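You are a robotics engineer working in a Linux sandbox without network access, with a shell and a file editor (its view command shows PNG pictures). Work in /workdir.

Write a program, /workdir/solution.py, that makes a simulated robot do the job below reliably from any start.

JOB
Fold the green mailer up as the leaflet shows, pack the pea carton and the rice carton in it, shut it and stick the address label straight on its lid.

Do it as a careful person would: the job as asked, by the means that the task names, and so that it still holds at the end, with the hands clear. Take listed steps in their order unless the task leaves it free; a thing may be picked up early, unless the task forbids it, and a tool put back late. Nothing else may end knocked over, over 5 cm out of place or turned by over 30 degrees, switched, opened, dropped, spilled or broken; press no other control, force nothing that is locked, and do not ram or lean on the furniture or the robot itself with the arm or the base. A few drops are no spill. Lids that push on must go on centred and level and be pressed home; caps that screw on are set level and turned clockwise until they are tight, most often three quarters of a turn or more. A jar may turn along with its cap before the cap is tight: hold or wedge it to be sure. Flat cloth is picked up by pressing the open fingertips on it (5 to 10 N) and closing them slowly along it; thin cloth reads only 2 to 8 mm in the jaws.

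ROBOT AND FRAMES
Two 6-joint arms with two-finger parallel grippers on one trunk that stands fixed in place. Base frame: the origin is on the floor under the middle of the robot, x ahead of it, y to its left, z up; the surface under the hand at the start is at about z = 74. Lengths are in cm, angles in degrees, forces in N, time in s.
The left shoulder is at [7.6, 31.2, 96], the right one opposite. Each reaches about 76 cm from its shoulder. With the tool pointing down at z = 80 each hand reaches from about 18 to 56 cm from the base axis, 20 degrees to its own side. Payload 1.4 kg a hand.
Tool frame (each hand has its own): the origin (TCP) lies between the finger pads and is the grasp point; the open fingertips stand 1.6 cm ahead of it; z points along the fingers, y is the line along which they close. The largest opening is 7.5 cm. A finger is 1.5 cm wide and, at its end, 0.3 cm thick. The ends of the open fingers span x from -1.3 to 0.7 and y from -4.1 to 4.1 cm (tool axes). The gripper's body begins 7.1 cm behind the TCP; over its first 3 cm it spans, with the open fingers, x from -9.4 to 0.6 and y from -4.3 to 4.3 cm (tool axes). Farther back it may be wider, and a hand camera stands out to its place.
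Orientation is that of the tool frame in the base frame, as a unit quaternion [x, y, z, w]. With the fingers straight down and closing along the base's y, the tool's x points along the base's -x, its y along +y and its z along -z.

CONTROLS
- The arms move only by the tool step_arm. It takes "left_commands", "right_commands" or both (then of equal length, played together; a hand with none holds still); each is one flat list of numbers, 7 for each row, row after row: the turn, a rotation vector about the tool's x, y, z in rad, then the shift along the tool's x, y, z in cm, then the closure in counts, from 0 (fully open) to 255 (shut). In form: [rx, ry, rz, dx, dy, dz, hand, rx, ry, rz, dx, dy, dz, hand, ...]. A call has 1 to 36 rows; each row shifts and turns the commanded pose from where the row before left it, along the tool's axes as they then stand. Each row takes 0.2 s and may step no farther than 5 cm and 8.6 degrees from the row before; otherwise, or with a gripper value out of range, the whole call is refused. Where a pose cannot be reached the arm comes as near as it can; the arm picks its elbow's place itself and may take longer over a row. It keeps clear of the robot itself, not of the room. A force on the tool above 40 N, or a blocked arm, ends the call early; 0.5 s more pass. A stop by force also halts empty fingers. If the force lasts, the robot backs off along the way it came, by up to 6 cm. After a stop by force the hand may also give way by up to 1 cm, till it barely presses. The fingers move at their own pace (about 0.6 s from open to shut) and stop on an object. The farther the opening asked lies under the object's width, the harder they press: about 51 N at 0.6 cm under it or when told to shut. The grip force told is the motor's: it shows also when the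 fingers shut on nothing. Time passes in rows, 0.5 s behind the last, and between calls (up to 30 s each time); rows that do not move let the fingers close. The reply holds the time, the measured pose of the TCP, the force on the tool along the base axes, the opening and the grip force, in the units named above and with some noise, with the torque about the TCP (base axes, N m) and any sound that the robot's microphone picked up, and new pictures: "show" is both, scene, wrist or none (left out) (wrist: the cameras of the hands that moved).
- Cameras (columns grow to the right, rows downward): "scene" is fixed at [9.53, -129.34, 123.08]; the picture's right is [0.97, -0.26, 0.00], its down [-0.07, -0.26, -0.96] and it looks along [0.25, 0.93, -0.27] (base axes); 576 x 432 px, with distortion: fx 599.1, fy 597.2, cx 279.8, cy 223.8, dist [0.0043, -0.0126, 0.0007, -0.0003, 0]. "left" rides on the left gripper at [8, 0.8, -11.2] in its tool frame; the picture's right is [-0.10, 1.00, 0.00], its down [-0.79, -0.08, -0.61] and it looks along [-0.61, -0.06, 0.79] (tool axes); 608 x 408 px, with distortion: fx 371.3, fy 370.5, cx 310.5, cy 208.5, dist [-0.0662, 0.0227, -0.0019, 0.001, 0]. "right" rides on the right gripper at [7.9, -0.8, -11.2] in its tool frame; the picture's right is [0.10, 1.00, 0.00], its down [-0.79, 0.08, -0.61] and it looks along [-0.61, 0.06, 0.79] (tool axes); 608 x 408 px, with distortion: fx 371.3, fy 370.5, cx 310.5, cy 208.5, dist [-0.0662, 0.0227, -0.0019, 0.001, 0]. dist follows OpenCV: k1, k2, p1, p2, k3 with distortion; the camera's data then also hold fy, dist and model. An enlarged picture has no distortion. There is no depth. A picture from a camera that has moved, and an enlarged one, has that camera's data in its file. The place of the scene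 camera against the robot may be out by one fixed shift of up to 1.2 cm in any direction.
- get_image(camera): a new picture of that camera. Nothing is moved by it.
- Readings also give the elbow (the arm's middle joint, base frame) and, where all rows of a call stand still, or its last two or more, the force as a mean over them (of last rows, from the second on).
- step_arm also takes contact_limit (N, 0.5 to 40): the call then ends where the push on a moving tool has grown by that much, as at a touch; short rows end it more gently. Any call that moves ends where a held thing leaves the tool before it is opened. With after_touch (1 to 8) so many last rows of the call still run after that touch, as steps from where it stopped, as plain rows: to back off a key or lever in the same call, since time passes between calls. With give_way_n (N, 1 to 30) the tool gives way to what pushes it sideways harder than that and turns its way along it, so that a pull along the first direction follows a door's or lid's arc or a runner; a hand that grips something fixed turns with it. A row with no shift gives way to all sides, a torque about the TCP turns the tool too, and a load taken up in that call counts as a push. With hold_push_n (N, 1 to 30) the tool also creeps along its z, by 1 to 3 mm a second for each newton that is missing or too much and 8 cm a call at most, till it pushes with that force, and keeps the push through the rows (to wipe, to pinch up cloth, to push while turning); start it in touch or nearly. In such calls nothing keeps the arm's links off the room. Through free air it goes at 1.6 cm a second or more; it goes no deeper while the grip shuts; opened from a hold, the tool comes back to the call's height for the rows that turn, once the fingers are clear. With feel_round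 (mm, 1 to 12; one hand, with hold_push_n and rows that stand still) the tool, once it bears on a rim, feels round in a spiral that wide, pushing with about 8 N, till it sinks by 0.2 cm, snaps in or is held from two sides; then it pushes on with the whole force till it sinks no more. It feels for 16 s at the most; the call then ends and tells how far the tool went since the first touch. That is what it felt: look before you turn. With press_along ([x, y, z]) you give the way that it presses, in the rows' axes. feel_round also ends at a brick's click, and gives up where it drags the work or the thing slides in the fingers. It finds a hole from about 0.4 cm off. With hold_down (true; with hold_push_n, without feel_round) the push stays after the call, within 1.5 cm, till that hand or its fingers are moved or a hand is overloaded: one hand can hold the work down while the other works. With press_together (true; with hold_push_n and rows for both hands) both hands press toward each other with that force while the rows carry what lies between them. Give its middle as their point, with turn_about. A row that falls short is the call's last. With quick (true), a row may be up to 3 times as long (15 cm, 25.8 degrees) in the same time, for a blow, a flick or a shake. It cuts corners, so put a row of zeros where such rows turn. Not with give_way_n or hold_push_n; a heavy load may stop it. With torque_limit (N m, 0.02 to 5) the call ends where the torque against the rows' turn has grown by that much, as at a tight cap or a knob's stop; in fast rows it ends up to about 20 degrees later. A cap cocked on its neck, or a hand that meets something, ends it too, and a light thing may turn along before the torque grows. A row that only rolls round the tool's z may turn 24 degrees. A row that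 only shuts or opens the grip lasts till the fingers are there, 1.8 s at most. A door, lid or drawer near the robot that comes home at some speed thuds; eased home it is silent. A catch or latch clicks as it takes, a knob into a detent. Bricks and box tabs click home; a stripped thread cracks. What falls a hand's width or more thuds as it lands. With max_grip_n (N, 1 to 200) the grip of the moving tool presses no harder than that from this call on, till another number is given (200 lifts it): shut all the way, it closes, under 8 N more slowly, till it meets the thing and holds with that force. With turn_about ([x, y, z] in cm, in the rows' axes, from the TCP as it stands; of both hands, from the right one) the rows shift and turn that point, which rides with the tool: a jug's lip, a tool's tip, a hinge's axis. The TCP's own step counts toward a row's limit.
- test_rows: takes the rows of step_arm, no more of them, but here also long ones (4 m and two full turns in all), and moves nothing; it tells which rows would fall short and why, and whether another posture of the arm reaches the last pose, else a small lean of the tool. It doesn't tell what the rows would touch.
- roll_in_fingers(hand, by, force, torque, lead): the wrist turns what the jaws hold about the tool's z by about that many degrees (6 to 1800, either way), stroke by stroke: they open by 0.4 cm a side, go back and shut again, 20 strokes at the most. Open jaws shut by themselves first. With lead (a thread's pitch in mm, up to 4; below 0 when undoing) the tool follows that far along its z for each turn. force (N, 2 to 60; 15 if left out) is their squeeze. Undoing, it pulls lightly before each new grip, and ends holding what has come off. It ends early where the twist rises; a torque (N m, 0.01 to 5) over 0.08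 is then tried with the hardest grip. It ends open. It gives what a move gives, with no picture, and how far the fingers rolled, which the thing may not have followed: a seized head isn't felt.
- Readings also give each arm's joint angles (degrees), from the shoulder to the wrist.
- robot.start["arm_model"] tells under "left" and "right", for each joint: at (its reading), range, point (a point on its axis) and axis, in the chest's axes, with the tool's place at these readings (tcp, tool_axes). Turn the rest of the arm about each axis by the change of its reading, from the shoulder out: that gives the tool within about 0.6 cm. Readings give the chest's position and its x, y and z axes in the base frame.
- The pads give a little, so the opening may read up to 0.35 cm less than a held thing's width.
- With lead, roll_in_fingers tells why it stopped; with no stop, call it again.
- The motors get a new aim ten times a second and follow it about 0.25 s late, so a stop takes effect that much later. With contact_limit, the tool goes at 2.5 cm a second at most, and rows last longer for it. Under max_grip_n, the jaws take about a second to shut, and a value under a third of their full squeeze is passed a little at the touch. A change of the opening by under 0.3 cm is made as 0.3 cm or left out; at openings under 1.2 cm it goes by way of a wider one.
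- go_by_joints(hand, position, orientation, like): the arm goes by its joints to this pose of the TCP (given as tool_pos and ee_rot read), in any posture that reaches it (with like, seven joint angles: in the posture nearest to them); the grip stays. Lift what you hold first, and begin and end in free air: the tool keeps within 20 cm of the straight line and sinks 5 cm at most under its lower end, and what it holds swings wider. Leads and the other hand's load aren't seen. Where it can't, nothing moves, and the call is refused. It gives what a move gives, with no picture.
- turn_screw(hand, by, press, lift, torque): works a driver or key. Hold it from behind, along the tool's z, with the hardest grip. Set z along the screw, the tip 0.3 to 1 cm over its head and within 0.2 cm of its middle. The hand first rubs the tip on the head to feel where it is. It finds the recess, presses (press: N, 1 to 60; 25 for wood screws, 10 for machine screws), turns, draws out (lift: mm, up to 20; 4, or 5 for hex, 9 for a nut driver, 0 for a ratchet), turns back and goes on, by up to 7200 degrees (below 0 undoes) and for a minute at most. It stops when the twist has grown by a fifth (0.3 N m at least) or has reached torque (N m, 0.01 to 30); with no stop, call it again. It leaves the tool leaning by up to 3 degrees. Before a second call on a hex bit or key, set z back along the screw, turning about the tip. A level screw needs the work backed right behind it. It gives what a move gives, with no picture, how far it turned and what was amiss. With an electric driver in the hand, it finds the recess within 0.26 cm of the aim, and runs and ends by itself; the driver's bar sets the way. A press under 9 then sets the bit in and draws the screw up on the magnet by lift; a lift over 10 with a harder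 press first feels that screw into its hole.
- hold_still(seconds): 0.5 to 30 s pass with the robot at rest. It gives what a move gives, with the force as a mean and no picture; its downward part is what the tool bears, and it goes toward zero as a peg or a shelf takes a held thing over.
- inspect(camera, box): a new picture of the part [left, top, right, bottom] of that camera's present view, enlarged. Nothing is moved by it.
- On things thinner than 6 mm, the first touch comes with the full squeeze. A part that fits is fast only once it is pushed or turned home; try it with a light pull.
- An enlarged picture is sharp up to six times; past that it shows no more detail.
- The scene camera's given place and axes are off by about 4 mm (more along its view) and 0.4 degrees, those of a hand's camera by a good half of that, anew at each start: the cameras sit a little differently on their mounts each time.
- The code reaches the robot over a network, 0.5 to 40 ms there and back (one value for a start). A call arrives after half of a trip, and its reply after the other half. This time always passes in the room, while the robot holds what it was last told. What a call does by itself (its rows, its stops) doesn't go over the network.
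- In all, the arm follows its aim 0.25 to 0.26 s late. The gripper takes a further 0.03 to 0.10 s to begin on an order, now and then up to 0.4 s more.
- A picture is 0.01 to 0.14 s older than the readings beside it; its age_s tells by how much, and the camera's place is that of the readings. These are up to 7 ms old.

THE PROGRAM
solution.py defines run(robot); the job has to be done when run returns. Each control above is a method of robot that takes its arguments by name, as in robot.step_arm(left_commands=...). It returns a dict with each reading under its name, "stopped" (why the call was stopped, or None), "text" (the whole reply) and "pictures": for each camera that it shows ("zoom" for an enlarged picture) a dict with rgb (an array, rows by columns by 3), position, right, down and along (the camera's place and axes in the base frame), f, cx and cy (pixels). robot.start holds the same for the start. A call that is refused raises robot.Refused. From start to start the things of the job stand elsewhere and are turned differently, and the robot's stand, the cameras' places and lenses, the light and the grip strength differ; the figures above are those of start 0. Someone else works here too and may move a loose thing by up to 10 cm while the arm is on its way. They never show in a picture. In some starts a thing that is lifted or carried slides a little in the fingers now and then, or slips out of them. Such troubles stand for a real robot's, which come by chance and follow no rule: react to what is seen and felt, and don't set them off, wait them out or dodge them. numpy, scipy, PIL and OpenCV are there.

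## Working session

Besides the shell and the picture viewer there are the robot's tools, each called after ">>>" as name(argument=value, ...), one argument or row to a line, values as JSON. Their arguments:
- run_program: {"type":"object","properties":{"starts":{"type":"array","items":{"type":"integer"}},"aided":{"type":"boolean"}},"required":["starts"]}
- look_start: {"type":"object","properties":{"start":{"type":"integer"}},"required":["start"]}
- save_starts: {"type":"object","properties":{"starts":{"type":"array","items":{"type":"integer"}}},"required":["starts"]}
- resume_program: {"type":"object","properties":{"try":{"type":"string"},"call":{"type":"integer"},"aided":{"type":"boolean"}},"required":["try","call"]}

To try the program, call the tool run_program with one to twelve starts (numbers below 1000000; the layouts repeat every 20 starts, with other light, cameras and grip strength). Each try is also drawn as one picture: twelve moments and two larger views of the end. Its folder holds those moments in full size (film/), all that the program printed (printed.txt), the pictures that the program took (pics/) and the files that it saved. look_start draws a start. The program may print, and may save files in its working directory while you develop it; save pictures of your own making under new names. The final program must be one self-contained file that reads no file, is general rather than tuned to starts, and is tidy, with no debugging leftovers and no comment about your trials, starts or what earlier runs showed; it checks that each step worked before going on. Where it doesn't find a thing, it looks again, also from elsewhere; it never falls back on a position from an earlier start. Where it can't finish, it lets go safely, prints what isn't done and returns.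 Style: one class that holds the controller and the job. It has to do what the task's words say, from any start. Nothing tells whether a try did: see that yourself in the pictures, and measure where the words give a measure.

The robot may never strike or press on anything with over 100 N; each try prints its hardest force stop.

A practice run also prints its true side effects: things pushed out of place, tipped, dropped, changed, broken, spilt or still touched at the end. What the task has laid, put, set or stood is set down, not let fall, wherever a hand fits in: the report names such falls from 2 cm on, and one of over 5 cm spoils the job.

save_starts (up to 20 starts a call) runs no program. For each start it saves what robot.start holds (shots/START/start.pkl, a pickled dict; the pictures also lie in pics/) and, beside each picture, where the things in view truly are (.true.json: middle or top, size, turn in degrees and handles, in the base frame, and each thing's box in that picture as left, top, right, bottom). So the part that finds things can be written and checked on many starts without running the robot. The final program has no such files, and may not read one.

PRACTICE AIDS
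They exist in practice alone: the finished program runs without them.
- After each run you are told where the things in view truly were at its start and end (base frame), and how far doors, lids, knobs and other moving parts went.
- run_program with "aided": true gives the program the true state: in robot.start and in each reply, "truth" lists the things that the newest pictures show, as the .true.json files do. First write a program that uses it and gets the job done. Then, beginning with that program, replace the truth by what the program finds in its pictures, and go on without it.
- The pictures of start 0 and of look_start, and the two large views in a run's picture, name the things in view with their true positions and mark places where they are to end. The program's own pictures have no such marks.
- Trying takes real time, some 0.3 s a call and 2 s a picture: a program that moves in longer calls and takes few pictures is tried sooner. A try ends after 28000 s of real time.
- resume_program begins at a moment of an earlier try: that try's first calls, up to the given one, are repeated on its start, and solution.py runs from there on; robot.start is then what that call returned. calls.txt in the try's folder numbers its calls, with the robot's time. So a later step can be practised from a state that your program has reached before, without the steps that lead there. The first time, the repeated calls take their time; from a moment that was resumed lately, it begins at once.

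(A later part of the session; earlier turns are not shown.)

```bash
cd /workdir; cat tools/s0.py tools/s1.py tools/s2.py tools/s3.py tools/s4.py; cat tools/dry.py; cat tools/mk.sh
```

```text
LAY=[(42,-0.3),(41.4,-4.9),(48.4,-8.8),(42.6,-6.7),(38.8,-15.7),(43.8,0.2),(38,4.1),(35.3,-3.7),(37.6,8.3),(36.7,-9.1),(40.4,-1.9),(47,-12.1),(47.8,-8),(43.7,-0.7),(36.1,15.2),(37.7,-6.8),(42.4,-5.4),(38.5,-10.5),(36.2,0.7),(38.3,8.2)]
XE=[24.5,22,34,28,24,25,25,19.5,19,20,24,28,33,25,20.5,24,29,25,23,23]
def target(c):
    k=np.argmin(np.linalg.norm(np.array(LAY)-c.o[:2],axis=1)); T=c.T; r2=lambda a:rz(a)[:2,:2]
    a,b=[np.array(T[n+' carton']['centre'][:2]) for n in ('pea','rice')]; d=a-b; box=V((16,8.5),(16,-8.5),(-16,-8.5),(-16,8.5))
    G=(a+b)/2+box@r2(np.degrees(np.arctan2(d[1],d[0]))).T; l=T['address label']; y=l['yaw']+90
    L=l['centre'][:2]+r2(y)@[8.6,0]+box@r2(y).T
    c.xe=XE[k]
    return max(38.5,XE[k]+(14.7 if XE[k]<29 else 9)),np.clip(0,L[:,1].max()+24,G[:,1].min()-24)
def drag(c,x,y,N=13):
    o,phi=c.o-V(0,0,74),c.phi; c.o=V(0,0,74); c.M=np.eye(3)
    sg={'left':1,'right':-1}; mir=lambda h,p:MIR@p if h=='left' else p
    spot={h:V(np.clip(-phi/6,-3.5,3.5)*-sg[h],18.3*sg[h],0.3) for h in HANDS}
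    src={h:o+rz(phi)@spot[h] for h in HANDS}; dst={h:V(x,y,0)+rz(-0.11*phi)@spot[h] for h in HANDS}
    R={h:H(*(reach(h,src[h])+reach(h,dst[h]))/2+V(3-np.clip(3*(29-src[h][0]),0,18),4),90) for h in HANDS}
    wp=lambda h,p,**k:P(mir(h,p),R[h],**k)
    both=lambda f:c.go(**{h:f(h) for h in HANDS})
    both(lambda h:[wp(h,src[h]+V(0,0,14)),wp(h,src[h]+V(0,0,2))])
    both(lambda h:[wp(h,src[h],n=3),wp(h,src[h],n=4,F=(0,0,-N))])
    tip=lambda h:mir(h,c.where(h))*V(1,1,0)+V(0,0,0.3)
    aim={h:dst[h]+tip(h)-src[h] for h in HANDS}; k={h:0.5 for h in HANDS}
    for i in range(45):
        p={h:tip(h) for h in HANDS}; mid=sum(p.values())/2; d=p['left']-p['right']; g=aim['left']-aim['right']
        turn=np.degrees(np.arctan2(np.cross(d,g)[2],d@g)); shift=sum(aim.values())/2-mid
        way={h:shift+np.radians(turn)*np.cross(V(0,0,1),p[h]-mid) for h in HANDS}; L={h:np.linalg.norm(way[h]) for h in HANDS}; far=max(L.values())
        if far<0.9: break
        lead={h:way[h]*min(1,2/far) for h in HANDS}
        if not both(lambda h:[wp(h,p[h]+lead[h],n=3,F=mir(h,k[h]*N*way[h]/max(L[h],0.5*far)+V(0,0,-N)))]): break
        for h in HANDS:
            got=(tip(h)-p[h])@way[h]/L[h]; k[h]=np.clip(k[h]+0.06*(0.6*np.linalg.norm(lead[h])-got+0.2),0.3,0.9)
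    p={h:tip(h) for h in HANDS}
    both(lambda h:[wp(h,p[h],n=3,F=(0,0,-N)),wp(h,p[h],n=2),wp(h,p[h]+V(0,0,4),n=2),wp(h,p[h]+V(0,0,12))])
    c.sync(); c.look(); print('goal',round(x,1),round(y,1),'got',c.o,c.phi,'steps',i)
def place(c):
    g=target(c)
    for i in range(3):
        if np.linalg.norm(c.o[:2]-g)>1.5 or abs(c.phi)>3.5: drag(c,*g)
        if type(c.robot).__name__=='Dry': c.robot.truth[0].update(centre=[*g,74],yaw=-90); c.upd(c.robot.reply()); c.frame(); break
    c.snap('dragged')
def stage1(c,top=154,hold=20,up=76):
    c.use('right' if c.o[1]>1 else 'left')
    RR=lambda t,i=0:H(t,i,90); v=-4.5; hq=V(10.3,-4.5,0.3)
    RL=H(2+2*max(0,c.o[0]-41),32,70)
    arc=lambda a,r=17.6:V(6.15-r*cosd(a),v,r*sind(a))
    frc=lambda a,N,T:N*V(cosd(a),0.2,-sind(a))+T*V(sind(a),0,cosd(a))
    c.go(B=[P(hq+(0,-8,12),RL),P(hq+(0,0,2),RL)],A=[P((-13,v-6,12),RR(3),7,1),P((-13,v,2.5),RR(3),7,1)])
    c.go(B=[P(hq,RL,n=3),P(hq,RL,F=(0,0,-18),n=6)]); z=-0.8
    if c.o[0]-c.xe>11.5:
      z=0.9
      for t,i,N in ((2,0,6),(2,-4,6),(3,4,7),(0,0,8),(5,-2,5),(0,-7,7)):
        R=RR(t,i); e=arc(0)
        c.go(A=[P((-13,v,1.2),R,7,1),P((-12.6,v,0),R,7,1,n=3,F=(0,0,-3)),P(e,R,7,1,n=4,F=(N+2,0.2*N,-3)),P(e,R,7,1,n=2,F=(N,0.2*N,-1))])
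        a=c.where(c.A); c.say('edge','A','B'); ok=a[0]<-10.2; b=a
        if ok: c.go(A=[P(arc(k),RR(t-0.55*k,i),7,1,n=4,F=frc(k,N,2),base=k,bw=k) for k in (4,9,14)]); b=c.where(c.A); ok=b[0]-a[0]<1.6
        if ok: c.go(A=[P(arc(k),RR(t-0.5*k,i),7,1,n=3,F=frc(k,N,2),base=k,bw=k) for k in (21,27,33)]); b=c.where(c.A); ok=b[0]-a[0]<4.2
        print('lift',t,i,N,b-a,ok)
        if ok: break
        c.go(A=[P(b+V(0,0,1),R,7,1),P((-13,v,3),R,7,1)]); c.look()
      
      c.go(A=[P(arc(22),RR(-7,i),7,1,n=2,F=frc(20,3,0),base=20,bw=20),P(arc(13),RR(0,i),7,1,n=2,base=10,bw=10),P(arc(12,19.5),RR(10,i),7,1,n=2)]); c.look(); c.frame()
    v=-6.5; T=lambda a:RR(np.interp(a,(10,35,up),(25,34,82-up)),45); d=lambda a,k:k*V(cosd(a+8),0,-sind(a+8))-V(0.1,0,0.1)
    c.go(A=[P((-12.5,v-1,7),RR(15,30),6,1),P((-12.5,v,z),T(0),6,1),P((-10.2,v,z),T(0),6,1,n=3)]+[P(arc(a)+d(a,k),T(a),6,1,n=2,F=frc(a,0,2),base=a-3,bw=a-3) for a,k in ((15,1.8),(25,2.2),(36,2.6),(48,2.7),(62,2.7))]); c.say('under','A')
    g=lambda a,n=2:P(arc(a)+d(a,2.7),T(a),0,1,n=n,F=frc(a,0,2),base=a-3,bw=a-3)
    c.go(A=[g(62,5),g(62),g(up,4)]); c.say('pinch','A'); c.wait(8)
    wall=lambda a,t,f,w=0,r=2.7,n=2,b=0,**S:P(arc(a,12.3)+V(-r*cosd(t),0,0.15+r*sind(t))+b*RR(90-t,45)[:,2],RR(90-t,45),w,0,n=n,F=(0,0,-f),base=a,fw=t-a,**S)
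    c.go(A=[wall(60,72,0,bw=60),wall(48,60,0,bw=48)])
    c.go(B=[P(hq+(0,0,0),RL,n=3),P(hq+(1,-2,5),RL),P(hq+(-2,-20,16),RL)])
    c.go(A=[wall(38,60,3,bw=42),wall(28,65,4),wall(17,70,4),wall(7,75,4),wall(0,80,5),wall(0,90,5)]); 
    c.go(A=[wall(0,t,4) for t in (100,112)]+[wall(0,100,3),wall(0,80,1),wall(0,75,1,w=4,n=4),wall(0,75,0,w=4,b=-8)]); c.snap('front'); c.frame()
def squash(c,h,g,top,R,v,dz,other=lambda t:()):
    """hand h presses wall g (-1 front, 1 back) down to top"""
    at=lambda t,r=4.1:V(g*(6.15+r*cosd(t)+0.3*sind(t)),v,0.15+r*sind(t)-0.25*cosd(t)+dz)
    t=138; f=5
    for i in range(12):
        c.go(**{h:[P(at(t),R,n=3,F=f*V(-g*0.3,0,-0.95))]},**dict(other(min(t,top)))); m=c.where(h)
        du,z=6.15-g*m[0],m[2]-dz-0.15; got=180-np.degrees(np.arctan2(z,du)-np.arcsin(0.36/np.hypot(z,du))); print(round(got),end=' ')
        if got>top-1: break
        t=min(t+5,top); f+=np.clip((t-got)*0.2,0.7,2)
    return t,f
def front(c,top=151,hold=10):
    hq=V(2,-6.5,0.3); RH=H(10,32,80); v=-5; R=lambda t:H(np.interp(t,(60,140),(25,15)),25,90)
    c.go(A=[P((-2.2,v-3,11),R(150))],B=[P(hq+(0,-6,14),RH)]); press(c,hq,RH,16,9)
    c.go(A=[P((-2.2,v,1.5),R(150)),P((-2.2,v,0.3),R(150),n=3),P((-2.2,v,0.3),R(150),n=5,F=(0,0,-9))]); dz=c.where(c.A)[2]-0.3
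    at=lambda t,r=4.2:V(-6.15-r*cosd(t)-0.4*sind(t),v,0.15+r*sind(t)-0.2*cosd(t)+dz*np.clip((t-90)/40,0,1))
    push=lambda t,f,r=4.2,n=2:P(at(t,r),R(t),n=n,F=f*V(sind(t),0,cosd(t)),fw=max(t,60))
    c.go(A=[P((-3,v,8),R(120)),push(60,0,9),push(35,0,7),push(40,0)]+[push(t,np.interp(t,(55,140),(0,6))) for t in (60,80,100,115,130)])
    squash(c,c.A,-1,top,R(150),v,dz)
    c.say('fold','A'); c.snap('fold'); c.wait(hold)
    c.go(A=[push(t,f) for t,f in ((140,4),(120,2),(100,0.5),(80,0))]+[push(80,0,10)]); c.go(B=lift(c,hq,RH)); c.snap('front'); c.frame()
def press(c,q,R,N,up=12):
    """B presses at q"""
    c.go(B=[P(V(*q)+(0,0,up),R),P(V(*q)+(0,0,2),R)]); c.go(B=[P(q,R,n=3),P(q,R,F=(0,0,-N),n=5)])
def lift(c,q,R,up=12): return [P(q,R,n=3),P(V(*q)+(0,0,3),R),P(V(*q)+(0,0,up),R)]
def stage2(c,top=151,hold=10):
    c.use('left'); r=12.5; dv=0
    def wing(t,w=0,fn=0,fr=0,d=(0,0),n=2,om=None,**S):
        om=np.interp(t,(40,60,85,110,148),(42,25,3,0,-12)) if om is None else om
        rh=V(cosd(t),0,sind(t)); nh=V(-sind(t),0,cosd(t)); Q=Rot.from_rotvec(-np.radians(om)*rh).as_matrix()
        return P(V(6.15,-9.3+d[0]+dv,0.15)+r*rh+Q@V(0,-1.3,0)+d[1]*nh,Q@H(t-90,70,90),w,n=n,F=fn*nh-fr*rh,**(S or dict(bw=t,llw=om,rlw=om)))
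    hq=V(-0.5,-4,0.3); RH=H(14,28,80); t0=38
    c.go(A=[wing(t0,7.5,d=(-9,9),bw=36),wing(t0,7.5,d=(-6,-0.8),bw=36)],B=[P(hq+(0,-4,14),RH)]); 
    RP=H(5,28,90); c.go(B=[P((2.4,-5,9),RP),P((2.4,-5,1.5),RP),P((2.4,-5,0.3),RP,n=3),P((2.4,-5,0.3),RP,n=5,F=(0,0,-9))]); dz=c.where(c.B)[2]-0.3
    c.go(B=[P((2.4,-5,0.3),RP,n=2),P((2.4,-5,2),RP)]); press(c,hq,RH,15,3)
    c.go(A=[wing(t0,7.5,d=(0,-0.8),n=4,bw=36)]); 
    c.go(A=[wing(t0+3,0,n=5),wing(t0+3,0,n=3)])
    c.go(A=[wing(t,0,np.interp(t,(42,65),(0,2.3)),2,n=3) for t in (50,60,70,80,88)]+[wing(88,0,2.3,7)]); 
    m=c.where(c.A); r=m[2]-0.15; dv=m[1]+10.6; c.go(A=[wing(88,0,2.3,8)])
    c.go(B=lift(c,hq,RH,6)+[P(hq+(-3,-16,13),RH),P(hq+(-3,-24,18),RH)]); 
    fr=lambda t:np.interp(t,(90,120,147),(8,7,4))
    c.go(A=[wing(t,0,2.5,fr(t)) for t in (100,110,120)]); 
    c.go(A=[wing(t,0,2.7,fr(t),n=3) for t in (128,135,142)])
    c.go(B=[P((2.5,-14,15),RP),P((2.5,-5,8),RP),P((2.8,-5,4.2),RP)])
    squash(c,c.B,1,top,RP,-5,dz,lambda t:{c.A:[wing(max(t,142),0,2,3,n=3)]}); c.say('top','A','B'); c.snap('top')
    c.wait(hold)
    c.go(B=[P((2.8,-5,3.5),RP,n=3),P((2.5,-5,8),RP),P((2.5,-16,15),RP),P((-2,-26,18),RP)],A=[wing(142,0,2.7,4,n=3)])
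    c.go(A=[wing(t,0,f,3,n=4) for t,f in ((135,1.8),(120,1.2),(105,0.6),(92,0))]+[wing(92,6,n=4),wing(92,6,d=(-8,0))]); c.snap('back'); c.frame()
def ears(c,h,top=150,hold=8):
    c.use(h); hq=V(-0.5,-5,0.3); RH=H(14,30,80); k=h[0]
    RB=lambda e:H(*[np.interp(e,(35,70,100,140),x) for x in ((0,20,36,40),(48,48,36,32),(0,-20,-52,-72))])
    RF=lambda e:H(*[np.interp(e,(0,70,120,150),x) for x in ((12,24,12,-4),(18,30,32,30),(-76,-70,-76,-78))])
    def ear(g,e,z=1.6,f=1.2,r=0,d=0.9,a=None):
        r=r or np.interp(e,(0,120),(3.2,4.5))
        return P((g*(6.4-r*sind(e)+d*cosd(e)),-10-r*cosd(e)-d*sind(e),z),(RB if g>0 else RF)(e),n=2,F=f*V(-g*cosd(e),sind(e),0),**{k+('be' if g>0 else 'fe'):a or max(e,0)})
    c.go(A=[P((-3,-19,14),H(14,35,40)),P((6,-24,12),RB(0))],B=[P(hq+(-2,-14,14),RH),P(hq+(0,-4,14),RH)]); press(c,hq,RH,13,9)
    c.go(A=[P((12.3,-20,4),RB(0)),P((12.3,-12.7,1.6),RB(0))]+[ear(1,e) for e in np.linspace(0,top,8)]); c.say('be','A'); c.wait(hold)
    c.go(A=[ear(1,120,f=0),ear(1,95,f=0),ear(1,70,3,0,a=88),ear(1,60,8,0,8,a=88),P((-9,-19,9),RF(0)),P((-12.3,-13,7),RF(0)),P((-12.3,-12.7,1.6),RF(0))]); c.probe('back ear')
    c.go(A=[ear(-1,e) for e in np.linspace(0,top,8)]); c.say('fe','A'); c.snap('fe'); c.wait(hold)
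    c.go(A=[ear(-1,120,f=0),ear(-1,100,2.5,0),ear(-1,80,5,0,4,a=88),ear(-1,70,10,0,7,a=88)]); c.go(B=lift(c,hq,RH)); c.probe(); c.snap('ears'); c.frame()
HQ=V(-0.5,-3.5,0.3); RHOLD=H(14,26,80)
def hold(c,N=16,A=()):
    c.go(A=A,B=[P(HQ+(-2,-12,15),RHOLD),P(HQ+(0,-4,14),RHOLD)]); press(c,HQ,RHOLD,N,9)
def trim(c):
    R=H(25,15,90); RW=H(-2,62,90)
    c.go(A=[P((-6,-16,13),R),P((-9,-7,9),R),P((-8.7,-5,3.2),R),P((-6.8,-5,3.2),R,n=3),P((-6.5,-5,3.2),R,n=4,F=(4.5,0,-0.5)),P((-6.5,-5,3.2),R,n=3,F=(4.5,0,-0.5))]); c.say('trim front','A')
    c.go(A=[P((-8.7,-5,3.2),R,n=3),P((-9,-8,9),R),P((-2,-19,14),H(10,45,90),6),P((6.3,-16,14),RW,6),P((6.3,-10.4,12.3),RW,6),P((5.3,-10.4,12.3),RW,0.9,n=5,F=(-1.5,0,0)),P((5.3,-10.4,12.3),RW,0.9,n=4,F=(-1.5,0,0))]); c.say('trim back','A')
    c.go(A=[P((5.8,-10.4,12.3),RW,5,n=3),P((5.8,-17,15),RW,5),P((0,-22,15),H(8,25,40),5)]); c.probe('trimmed')
U=-1.0
dirn=lambda a:V(0,-cosd(a),sind(a)); nrm=lambda a:V(0,sind(a),cosd(a))
G=lambda f,i:rx(i)@H(f)
def SS(c,a,t=0): k=c.A[0]; return {k+'ow':a,k+'wt':min(t,90),k+'iw':max(t-90,0),**({k+'fe':90,k+'be':90} if a>70 else {})}
def sideup(c,tries=((8,14,7),(4,10,7),(11,12,8),(1,6,8),(7,18,9),(-2,10,9))):
    at=lambda a,t,r:V(U,-10.3,0.15)+5.5*dirn(a)+r*dirn(a+t); S=lambda *a:SS(c,*a)
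    c.go(A=[P((U,-23,15),H(8,2),5,-1)])
    for i,fw,N in tries:
        R=lambda t:G(fw+(31-fw)*min(t/70,1),i-0.14*t); e=V(U,-21.5,0)
        up=lambda t,n:P(at(5*min(t/20,1),t,5.7)-V(0,0,0.15),R(t),5,-1,n=n,F=-N*dirn(t)+3*nrm(t),**S(0,t))
        c.go(A=[P((U,-22.9,1.5),R(0),5,-1),P((U,-22.6,0),R(0),5,-1,n=3,F=(0,0,-3)),P(e,R(0),5,-1,n=4,F=(0,N+1,-3)),P(e,R(0),5,-1,n=2,F=(0,N,-1))]); a=c.where(c.A)
        c.go(A=[up(t,3) for t in (8,18,30)]); b=c.where(c.A); ok=b[1]-a[1]<1.9; print('lift',i,fw,N,a,b-a,ok)
        if not ok: c.go(A=[P(b+V(0,0,1),R(20),5,-1),P((U,-23,4),R(0),5,-1)]); c.look(); continue
        c.go(A=[up(t,2) for t in (45,60,75,82)]); c.say('82','A')
        pin=lambda a,t,w=0,r=2.9,f=0,n=2,d=0,F=(0,0,0):P(at(a,t,r)+d*nrm(a+t),G(31,90-a-t),w,f,n=n,F=F,**S(a,t))
        c.go(A=[P(at(0,70,5.9),R(70),5,-1,n=2,F=-2*dirn(70)),P(at(0,45,7.2),G(28,5),5,-1,n=2,**S(0,45)),P(at(0,20,6.5),G(25,25),5,-1,**S(0,45)),P(at(0,20,3.4),G(28,30),5,-1,n=3,**S(0,55))]);
        c.go(A=[pin(0,58,0,f=-1,n=5),pin(0,60,n=3)]); c.say('pinch','A')
        if c.r[c.A+'_width']>0.1: break
        c.go(A=[pin(0,60,5,8)]); c.look()
    else: return False
    c.go(A=[pin(a,t,F=2*nrm(a)) for a,t in ((12,58),(25,52),(45,42),(65,30),(86,15))]); c.say('raised','A'); c.wait(2)
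    c.go(A=[pin(70,15),pin(58,20,4,n=4),pin(58,20,4,8)]); return True
def roll(c):
    S=lambda *a:SS(c,*a)
    def two(a,i,w,r=4.2,f=3,n=2,t=90,dn=0):
        return P(V(U,-10.3,0)+r*dirn(a)-0.3*nrm(a),G(30,i),w,-1,n=n,F=f*nrm(a)-(0,0,dn),**S(max(a,45),t))
    inner=lambda v,z,i,w,t,f=0:P((U,v,z),G(30,i),w,1,n=2,F=(0,f,0),**S(45,t))
    c.go(A=[inner(-19.5,12,25,2,30),inner(-19.3,7.2,35,2,30),inner(-14.5,7.2,48,4,50,1),inner(-11.5,7.2,52,6,75,2),two(42,52,6,3.7,3,t=95),two(62,52,5.8,3.5,4),two(76,50,5.5,3.2,5),two(88,46,5.3,2.8,5,dn=2)]); c.say('90','A')
    c.go(A=[two(88,i,w,r,4,3,t=t,dn=6) for i,w,r,t in ((34,5.2,2.4,90),(20,4.8,2.3,110),(8,4.2,2.3,130),(0,3.2,2.0,150))]); c.say('150','A')
    fin=lambda w,z,i=0,n=4,dn=0,f=0:P((U,-10.45,z),G(30,i),w,-1,n=n,F=(0,f,-dn),**S(90,170))
    if c.where(c.A)[2]>3.7: c.go(A=[fin(3,9)]); return False
    c.go(A=[fin(2.9,1.3,dn=3,f=1),fin(2.9,1.3,dn=2,f=1,n=2)]); c.say('low','A')
    shut=lambda z,i=0,dn=0,n=4,w=0:P((U,-10.0,z),G(30,i),w,n=n,F=(0,0,-dn),**S(90,180))
    c.go(A=[shut(1.3),shut(1.3)]); c.say('shut','A')
    c.go(A=[shut(1.3),shut(0.4,dn=12),shut(0.4,dn=12)],max_grip_n=5); ok='click' in c.r['text']
    c.go(A=[shut(0.8),shut(0.8,w=2.5),P((U,-10,9),H(30),2.5,n=4)],max_grip_n=200); c.snap('open'); c.look(); return ok
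def unhold(c): c.go(B=lift(c,HQ,RHOLD))
"""dry.py x,y,phi[,key=angle..] : kinematic dry run of solution.py"""
import sys,pickle,importlib.util; sys.path.insert(0,'/workdir/tools')
from body import *
from blank import clouds
from lib3 import rz
from scipy.spatial import cKDTree
class Dry:
    class Refused(Exception): pass
    def __init__(s,x,y,phi=0):
        s.start=pickle.load(open('/workdir/shots/9/start.pkl','rb')); s.want={}; s.ang={}; s.worst={}; s.a0={}; s.k=0
        s.truth=[dict(name='green mailer',centre=[x,y,74.1],yaw=phi-90,tilt=0)]+[dict(name=n,centre=c,yaw=w) for n,c,w in (('pea carton',[40,35,76.3],-80),('rice carton',[51,36,76.3],-85),('address label',[37,-44,82.4],-67))]
        s.A={h:Arm(s.start,h) for h in ('left','right')}; s.q={h:a.q0 for h,a in s.A.items()}; s.w={h:7.5 for h in s.A}; s.t=0; s.n=0
        s.c={h:(np.array(s.start[h+'_tool_pos']),Rot.from_quat(s.start[h+'_ee_rot']).as_matrix()) for h in s.A}
    def reply(s):
        r=dict(s.start,truth=s.truth,text='',stopped=None,clock=s.t)
        for h in s.A: c=s.A[h].fk(s.want[h]) if h in s.want else s.c[h]; r[h+'_tool_pos']=c[0]; r[h+'_ee_rot']=Rot.from_matrix(c[1]).as_quat(); r[h+'_width']=max(s.w[h],0.26); r[h+'_grasp_force']=0
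        return r
    def get_image(s,**k): return dict(s.reply(),pictures=s.start['pictures'])
    def hold_still(s,seconds): s.t+=seconds; return s.reply()
    def note(s,key,v,lim,txt):
        if v<lim and v<s.worst.get(key,(1e9,))[0]: s.worst[key]=(v,txt)
    def check(s,c,seg,f):
        tgt={}; [tgt.update(b.get('S',{})) for a,b,rv in seg.values()]
        ang=dict(s.ang,**{k:s.ang.get(k,0)+f*(v-s.ang.get(k,0)) for k,v in tgt.items()}); s.k+=1
        if f==1: s.ang=ang
        elif s.k%2: return
        S={h:spheres(s.A[h],c.q[h],seg[h][0]['w']+f*(seg[h][1]['w']-seg[h][0]['w']) if h in seg else c.t[h]['w'],h) for h in s.A}
        g=gap(*S.values()); s.note('touch',g[0],1.5,g[1]+f' r{s.k}'); Cl=clouds(ang); names=sum([[n]*len(v) for n,v in Cl.items()],[]); tree=cKDTree(np.vstack(list(Cl.values()))@rz(s.truth[0]['yaw']+90).T+s.truth[0]['centre']-[0,0,0.1])
        for h in S:
            for part,sp in S[h].items():
                if part=='finger': sp=sp[sp[:,3]>0.75]
                d,i=tree.query(sp[:,:3]); d=d-sp[:,3]-0.15; j=d.argmin(); s.note(h[0].upper()+':'+names[i[j]],d[j],0.5,f'{part} r{s.k}')
                s.note(h[0].upper()+':table',(sp[:,2]-sp[:,3]).min()-74,1,f'{part} r{s.k}')
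    def step_arm(s,left_commands=None,right_commands=None,**k):
        rows={h:np.reshape(v,(-1,7)) for h,v in (('left',left_commands),('right',right_commands)) if v}; s.n+=1
        n=len(next(iter(rows.values()))); s.t+=0.2*n+0.5
        for i in range(n):
            for h,v in rows.items():
                p,R=s.c[h]; s.c[h]=(p+R@v[i,3:6],R@Rot.from_rotvec(v[i,:3]).as_matrix()); s.w[h]=7.5*(1-v[i,6]/255); q=s.q[h]
                s.q[h],e,m=s.A[h].ik(*s.c[h],q); s.note(h+' ik',-e,-0.1,f'r{i}'); s.note(h+' joint',m.min(),1.5,f'j{m.argmin()+1} r{i}'); d=np.degrees(abs(s.q[h]-q)); s.note(h+' speed',-d.max(),-16,f'j{d.argmax()+1} r{i}')
            if i%2 and i<n-1: continue
            S={h:spheres(s.A[h],s.q[h],s.w[h],h) for h in s.A}
            g=gap(*[{k:v for k,v in S[h].items() if k in('wrist','m5','m4','fore')} for h in S]); s.note('arms',g[0],3,g[1]+f' r{i}')
            for h in rows:
                g=boxgap(S[h],np.array([5,0,82.5]),np.eye(3),np.array([12,45,2.5]),('upper','fore')); s.note(h+' platform',g[0],1.2,g[1]+f' r{i}')
        if s.worst: print(f'  call {s.n}/{s.k}:','; '.join(f'{k} {v:.1f} {t}' for k,(v,t) in s.worst.items()))
        s.worst={}; s.k=0
        return s.reply()
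if __name__=='__main__':
    sp=importlib.util.spec_from_file_location('sol','/workdir/solution.py'); m=importlib.util.module_from_spec(sp); sp.loader.exec_module(m)
    for a in sys.argv[1:]:
        print('==',a); d=Dry(*map(float,a.split(','))); m.run(d); print('t',round(d.t))
#!/bin/bash
cat /workdir/tools/lib3.py - > /workdir/solution.py
```

```bash
cd /workdir; cat tools/blank.py tools/body.py tools/opt.py; ls runs | tail -20
```

```text
import numpy as np
from scipy.spatial.transform import Rotation as Rot
def turn(axis,a): return Rot.from_rotvec(np.radians(a)*np.array(axis,float)).as_matrix()
mir=lambda P:[(u,-v) for u,v in P[::-1]]
# name: parent, hinge point, axis, outline (flat coords)
PAN={'base':(None,(6.15,0),(0,1,0),[(-6.15,-10.3),(6.15,-10.3),(6.15,10.3),(-6.15,10.3)]),
 'fw':('base',(-6.15,0),(0,1,0),[(-11.48,-10),(-6.15,-10),(-6.15,10),(-11.48,10)]),
 'bw':('base',(6.15,0),(0,-1,0),[(6.15,-10),(11.5,-10),(11.5,10),(6.15,10)]),
 'lid':('bw',(11.5,0),(0,-1,0),[(11.5,-9.3),(23.5,-9.3),(23.5,9.3),(11.5,9.3)]),
 'tf':('lid',(23.5,0),(0,-1,0),(lambda P:P+mir(P))([(28.15,6.65),(27.42,8.2),(26.1,8.75),(23.5,8.78)]))}
for k,g in (('l',1),('r',-1)):
    m=lambda P:[(u,v*g) for u,v in P]; ear=[(6.45,10),(11.26,10),(11.05,13.3),(9.7,15.78),(6.5,15.79)]
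    PAN[k+'be']=('bw',(0,10*g),(g,0,0),m(ear)); PAN[k+'fe']=('fw',(0,10*g),(g,0,0),m([(-u,v) for u,v in ear]))
    PAN[k+'ow']=('base',(0,10.3*g),(g,0,0),m([(-6.2,10.3),(6.2,10.3),(6.2,15.7),(-6.2,15.7)]))
    PAN[k+'wt']=(k+'ow',(0,15.7*g),(g,0,0),m([(-5.88,15.7),(5.88,15.7),(5.86,16.3),(-5.86,16.3)]))
    PAN[k+'iw']=(k+'wt',(0,16.3*g),(g,0,0),m([(-5.86,16.3),(5.86,16.3),(5.58,21.5),(-5.58,21.5)]))
    PAN[k+'lw']=('lid',(0,9.3*g),(g,0,0),m([(11.82,9.3),(22.8,9.3),(21.26,13.6),(16.76,13.6),(14.15,12.27),(12.36,10.73)]))
def place(ang):
    T={None:(np.eye(3),np.zeros(3))}
    for n,(par,pt,ax,_) in PAN.items():
        R0,t0=T[par]; a=ang.get(n,ang.get(n[1:],0) if n[0] in 'lr' and n!='lid' else 0); R=turn(ax,a); p=np.array([*pt,0.15]); T[n]=(R0@R,t0+R0@(p-R@p))
    return T
def clouds(ang,step=0.7,cache={}):
    import cv2
    if not cache:
        for n,(_,_,_,P) in PAN.items():
            P=np.array(P,'f4'); lo,hi=P.min(0),P.max(0); G=np.stack(np.meshgrid(*[np.linspace(a,b,int((b-a)/step)+2) for a,b in zip(lo,hi)]),-1).reshape(-1,2)
            G=G[[cv2.pointPolygonTest(P,(float(x),float(y)),True)>-0.02 for x,y in G]]; cache[n]=np.c_[G,G[:,0]*0+0.15]
    T=place(ang); return {n:cache[n]@T[n][0].T+T[n][1] for n in PAN}
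import numpy as np
from kin import *
def line(a,b,r,n): return [(*(np.array(a)+(np.array(b)-np.array(a))*t),r) for t in np.linspace(0,1,n)]
def spheres(a,q,w,h):
    """name -> (n,4) spheres in base frame"""
    p,R,P,A=a.fk(q); o={}
    def tool(n,L): L=np.array(L,float); o[n]=np.c_[L[:,:3]@R.T+p,L[:,3]]
    f=[]
    for s in (1,-1):
        y=lambda t:s*(w/2+t)
        f+=line((0.3,y(.15),1.3),(-0.4,y(1),-5.5),0,6)+line((-0.4,y(.15),1.3),(-8.4,y(1),-5.5),0,8)+line((0,y(.15),1.3),(-4.4,y(1),-5.5),0,6)
    f=np.array(f); f[:,3]=0.3+(1.3-f[:,2])/6.8*0.7; tool('finger',f)
    tool('body',[(x,y,-7.5,1.5) for x in np.linspace(-8.2,-0.6,5) for y in np.linspace(-3.2,3.2,4)]+[(-8,0,-10,1.4)])
    tool('wrist',line((-4.4,0,-10),(-4.4,0,-17),2.9,5))
    cy=0.8 if h=='left' else -0.8
    tool('cam',[(8,cy,-11.2,1.7)]+line((-1,0,-11.5),(7,cy,-11.3),0.6,6))
    c=P[4]+A[4]*3.95; up=(P[3]-c); up-=A[3]*(up@A[3]); up/=np.linalg.norm(up)
    o['m5']=np.array(line(c-A[4]*4,c-A[4]*6.3,3.2,3)+line(c-A[4]*4+up*2,c-A[4]*6+up*2,2.4,2)+line(c+up*3.5,c+up*3.5+A[4]*2,2.2,2))
    o['m4']=np.array(line(P[3]-A[3]*1.2,P[3]+A[3]*1.2,3.5,3))
    d=P[3]-P[2]; d/=np.linalg.norm(d); n=np.cross(A[3],d); n*=np.sign(n[2])
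    o['fore']=np.array(line(P[3]-d*4,P[2]+n*4,3.5,9)); o['upper']=np.array(line(P[1],P[2],3.7,8))
    return o
def gap(o1,o2):
    best=(99,'')
    for n,a in o1.items():
        for m,b in o2.items():
            d=(np.linalg.norm(a[:,None,:3]-b[None,:,:3],axis=-1)-a[:,None,3]-b[None,:,3]).min()
            if d<best[0]: best=(d,n+'-'+m)
    return best
def boxgap(o,c,R,half,skip=()):
    best=(99,'')
    for n,a in o.items():
        if n in skip: continue
        d=np.abs((a[:,:3]-c)@R)-half; d=(np.linalg.norm(np.maximum(d,0),axis=1)+np.minimum(d.max(1),0)-a[:,3]).min()
        if d<best[0]: best=(d,n)
    return best
"""orientation search: clearance of the hand from the blank, reach, gap to the other arm (right-hand terms)"""
import sys,pickle,itertools; sys.path.insert(0,'/workdir/tools')
from body import *
from blank import clouds
from scipy.spatial import cKDTree
from lib3 import H,MIR,V,sind,cosd,rx,ry,rz
st=pickle.load(open('/workdir/shots/9/start.pkl','rb')); AR=Arm(st,'right'); AL=Arm(st,'left')
def hand(w):
    p,R=AR.fk(AR.q0)[:2]; S=spheres(AR,AR.q0,w,'right'); a=np.vstack([S[k] for k in ('finger','body','wrist','cam')]); a[:,:3]=(a[:,:3]-p)@R; return a
def solve(q,R,off,o,arm=AR):
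    p=V(*o,74)+q-R@off; j,e,m=arm.ik(p,R,arm.q0); return j,(m-V(2,2,14,2,2,2)).min() if e<0.1 else -9
def search(q,shapes,w=0,f=0,F=range(-20,61,10),I=range(-20,71,10),Y=range(-100,111,15),places=((38.5,-8),(42,-9),(38.5,2),(41,6)),other=None,near=2.5,top=5,extra=None,quiet=False):
    hs=hand(w); off=V(0,f*w/2,1.6); d=np.linalg.norm(hs[:,:3]-off,axis=1); keep=d>near; hs=hs[keep]; d=d[keep]
    pts=[np.vstack(list(clouds(s).values())) for s in shapes]+([extra] if extra is not None else []); tree=cKDTree(np.vstack(pts)); out=[]
    for a in itertools.product(F,I,Y):
        R=H(*a); c=(hs[:,:3]-off)@R.T+q; cl=np.minimum(tree.query(c)[0]-0.15,c[:,2])-hs[:,3]; out.append(((cl/(0.4+0.07*d)).min(),a))
    out.sort(key=lambda t:-t[0]); res=[]
    for sc,a in out[:400]:
        ok=99; g=99
        for o in places:
            j,m=solve(q,H(*a),off,o); ok=min(ok,m)
            if ok<0: break
            if other:
                R2=MIR@H(*other[1])@MIR; j2,m2=solve(MIR@V(*other[0]),R2,V(0,0,1.6),o,AL); g=min(g,gap(spheres(AR,j,w,'right'),spheres(AL,j2,0,'left'))[0])
        if ok>=0 and g>2: res.append((round(sc,1),a,int(ok),int(g)))
        if len(res)>=top: break
    if not quiet: print(np.round(q,1),*[f'{s}:{a} m{m} g{g}'.replace(', ',',') for s,a,m,g in res])
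    return res
048_start0
049_start0
050_start0
051_start0
052_start0
053_start0
054_start0
055_start0
056_start0
057_start0
058_start0
059_start0
060_start0
061_start1
061_start15
061_start16
061_start3
062_start1
062_start17
062_start3
```

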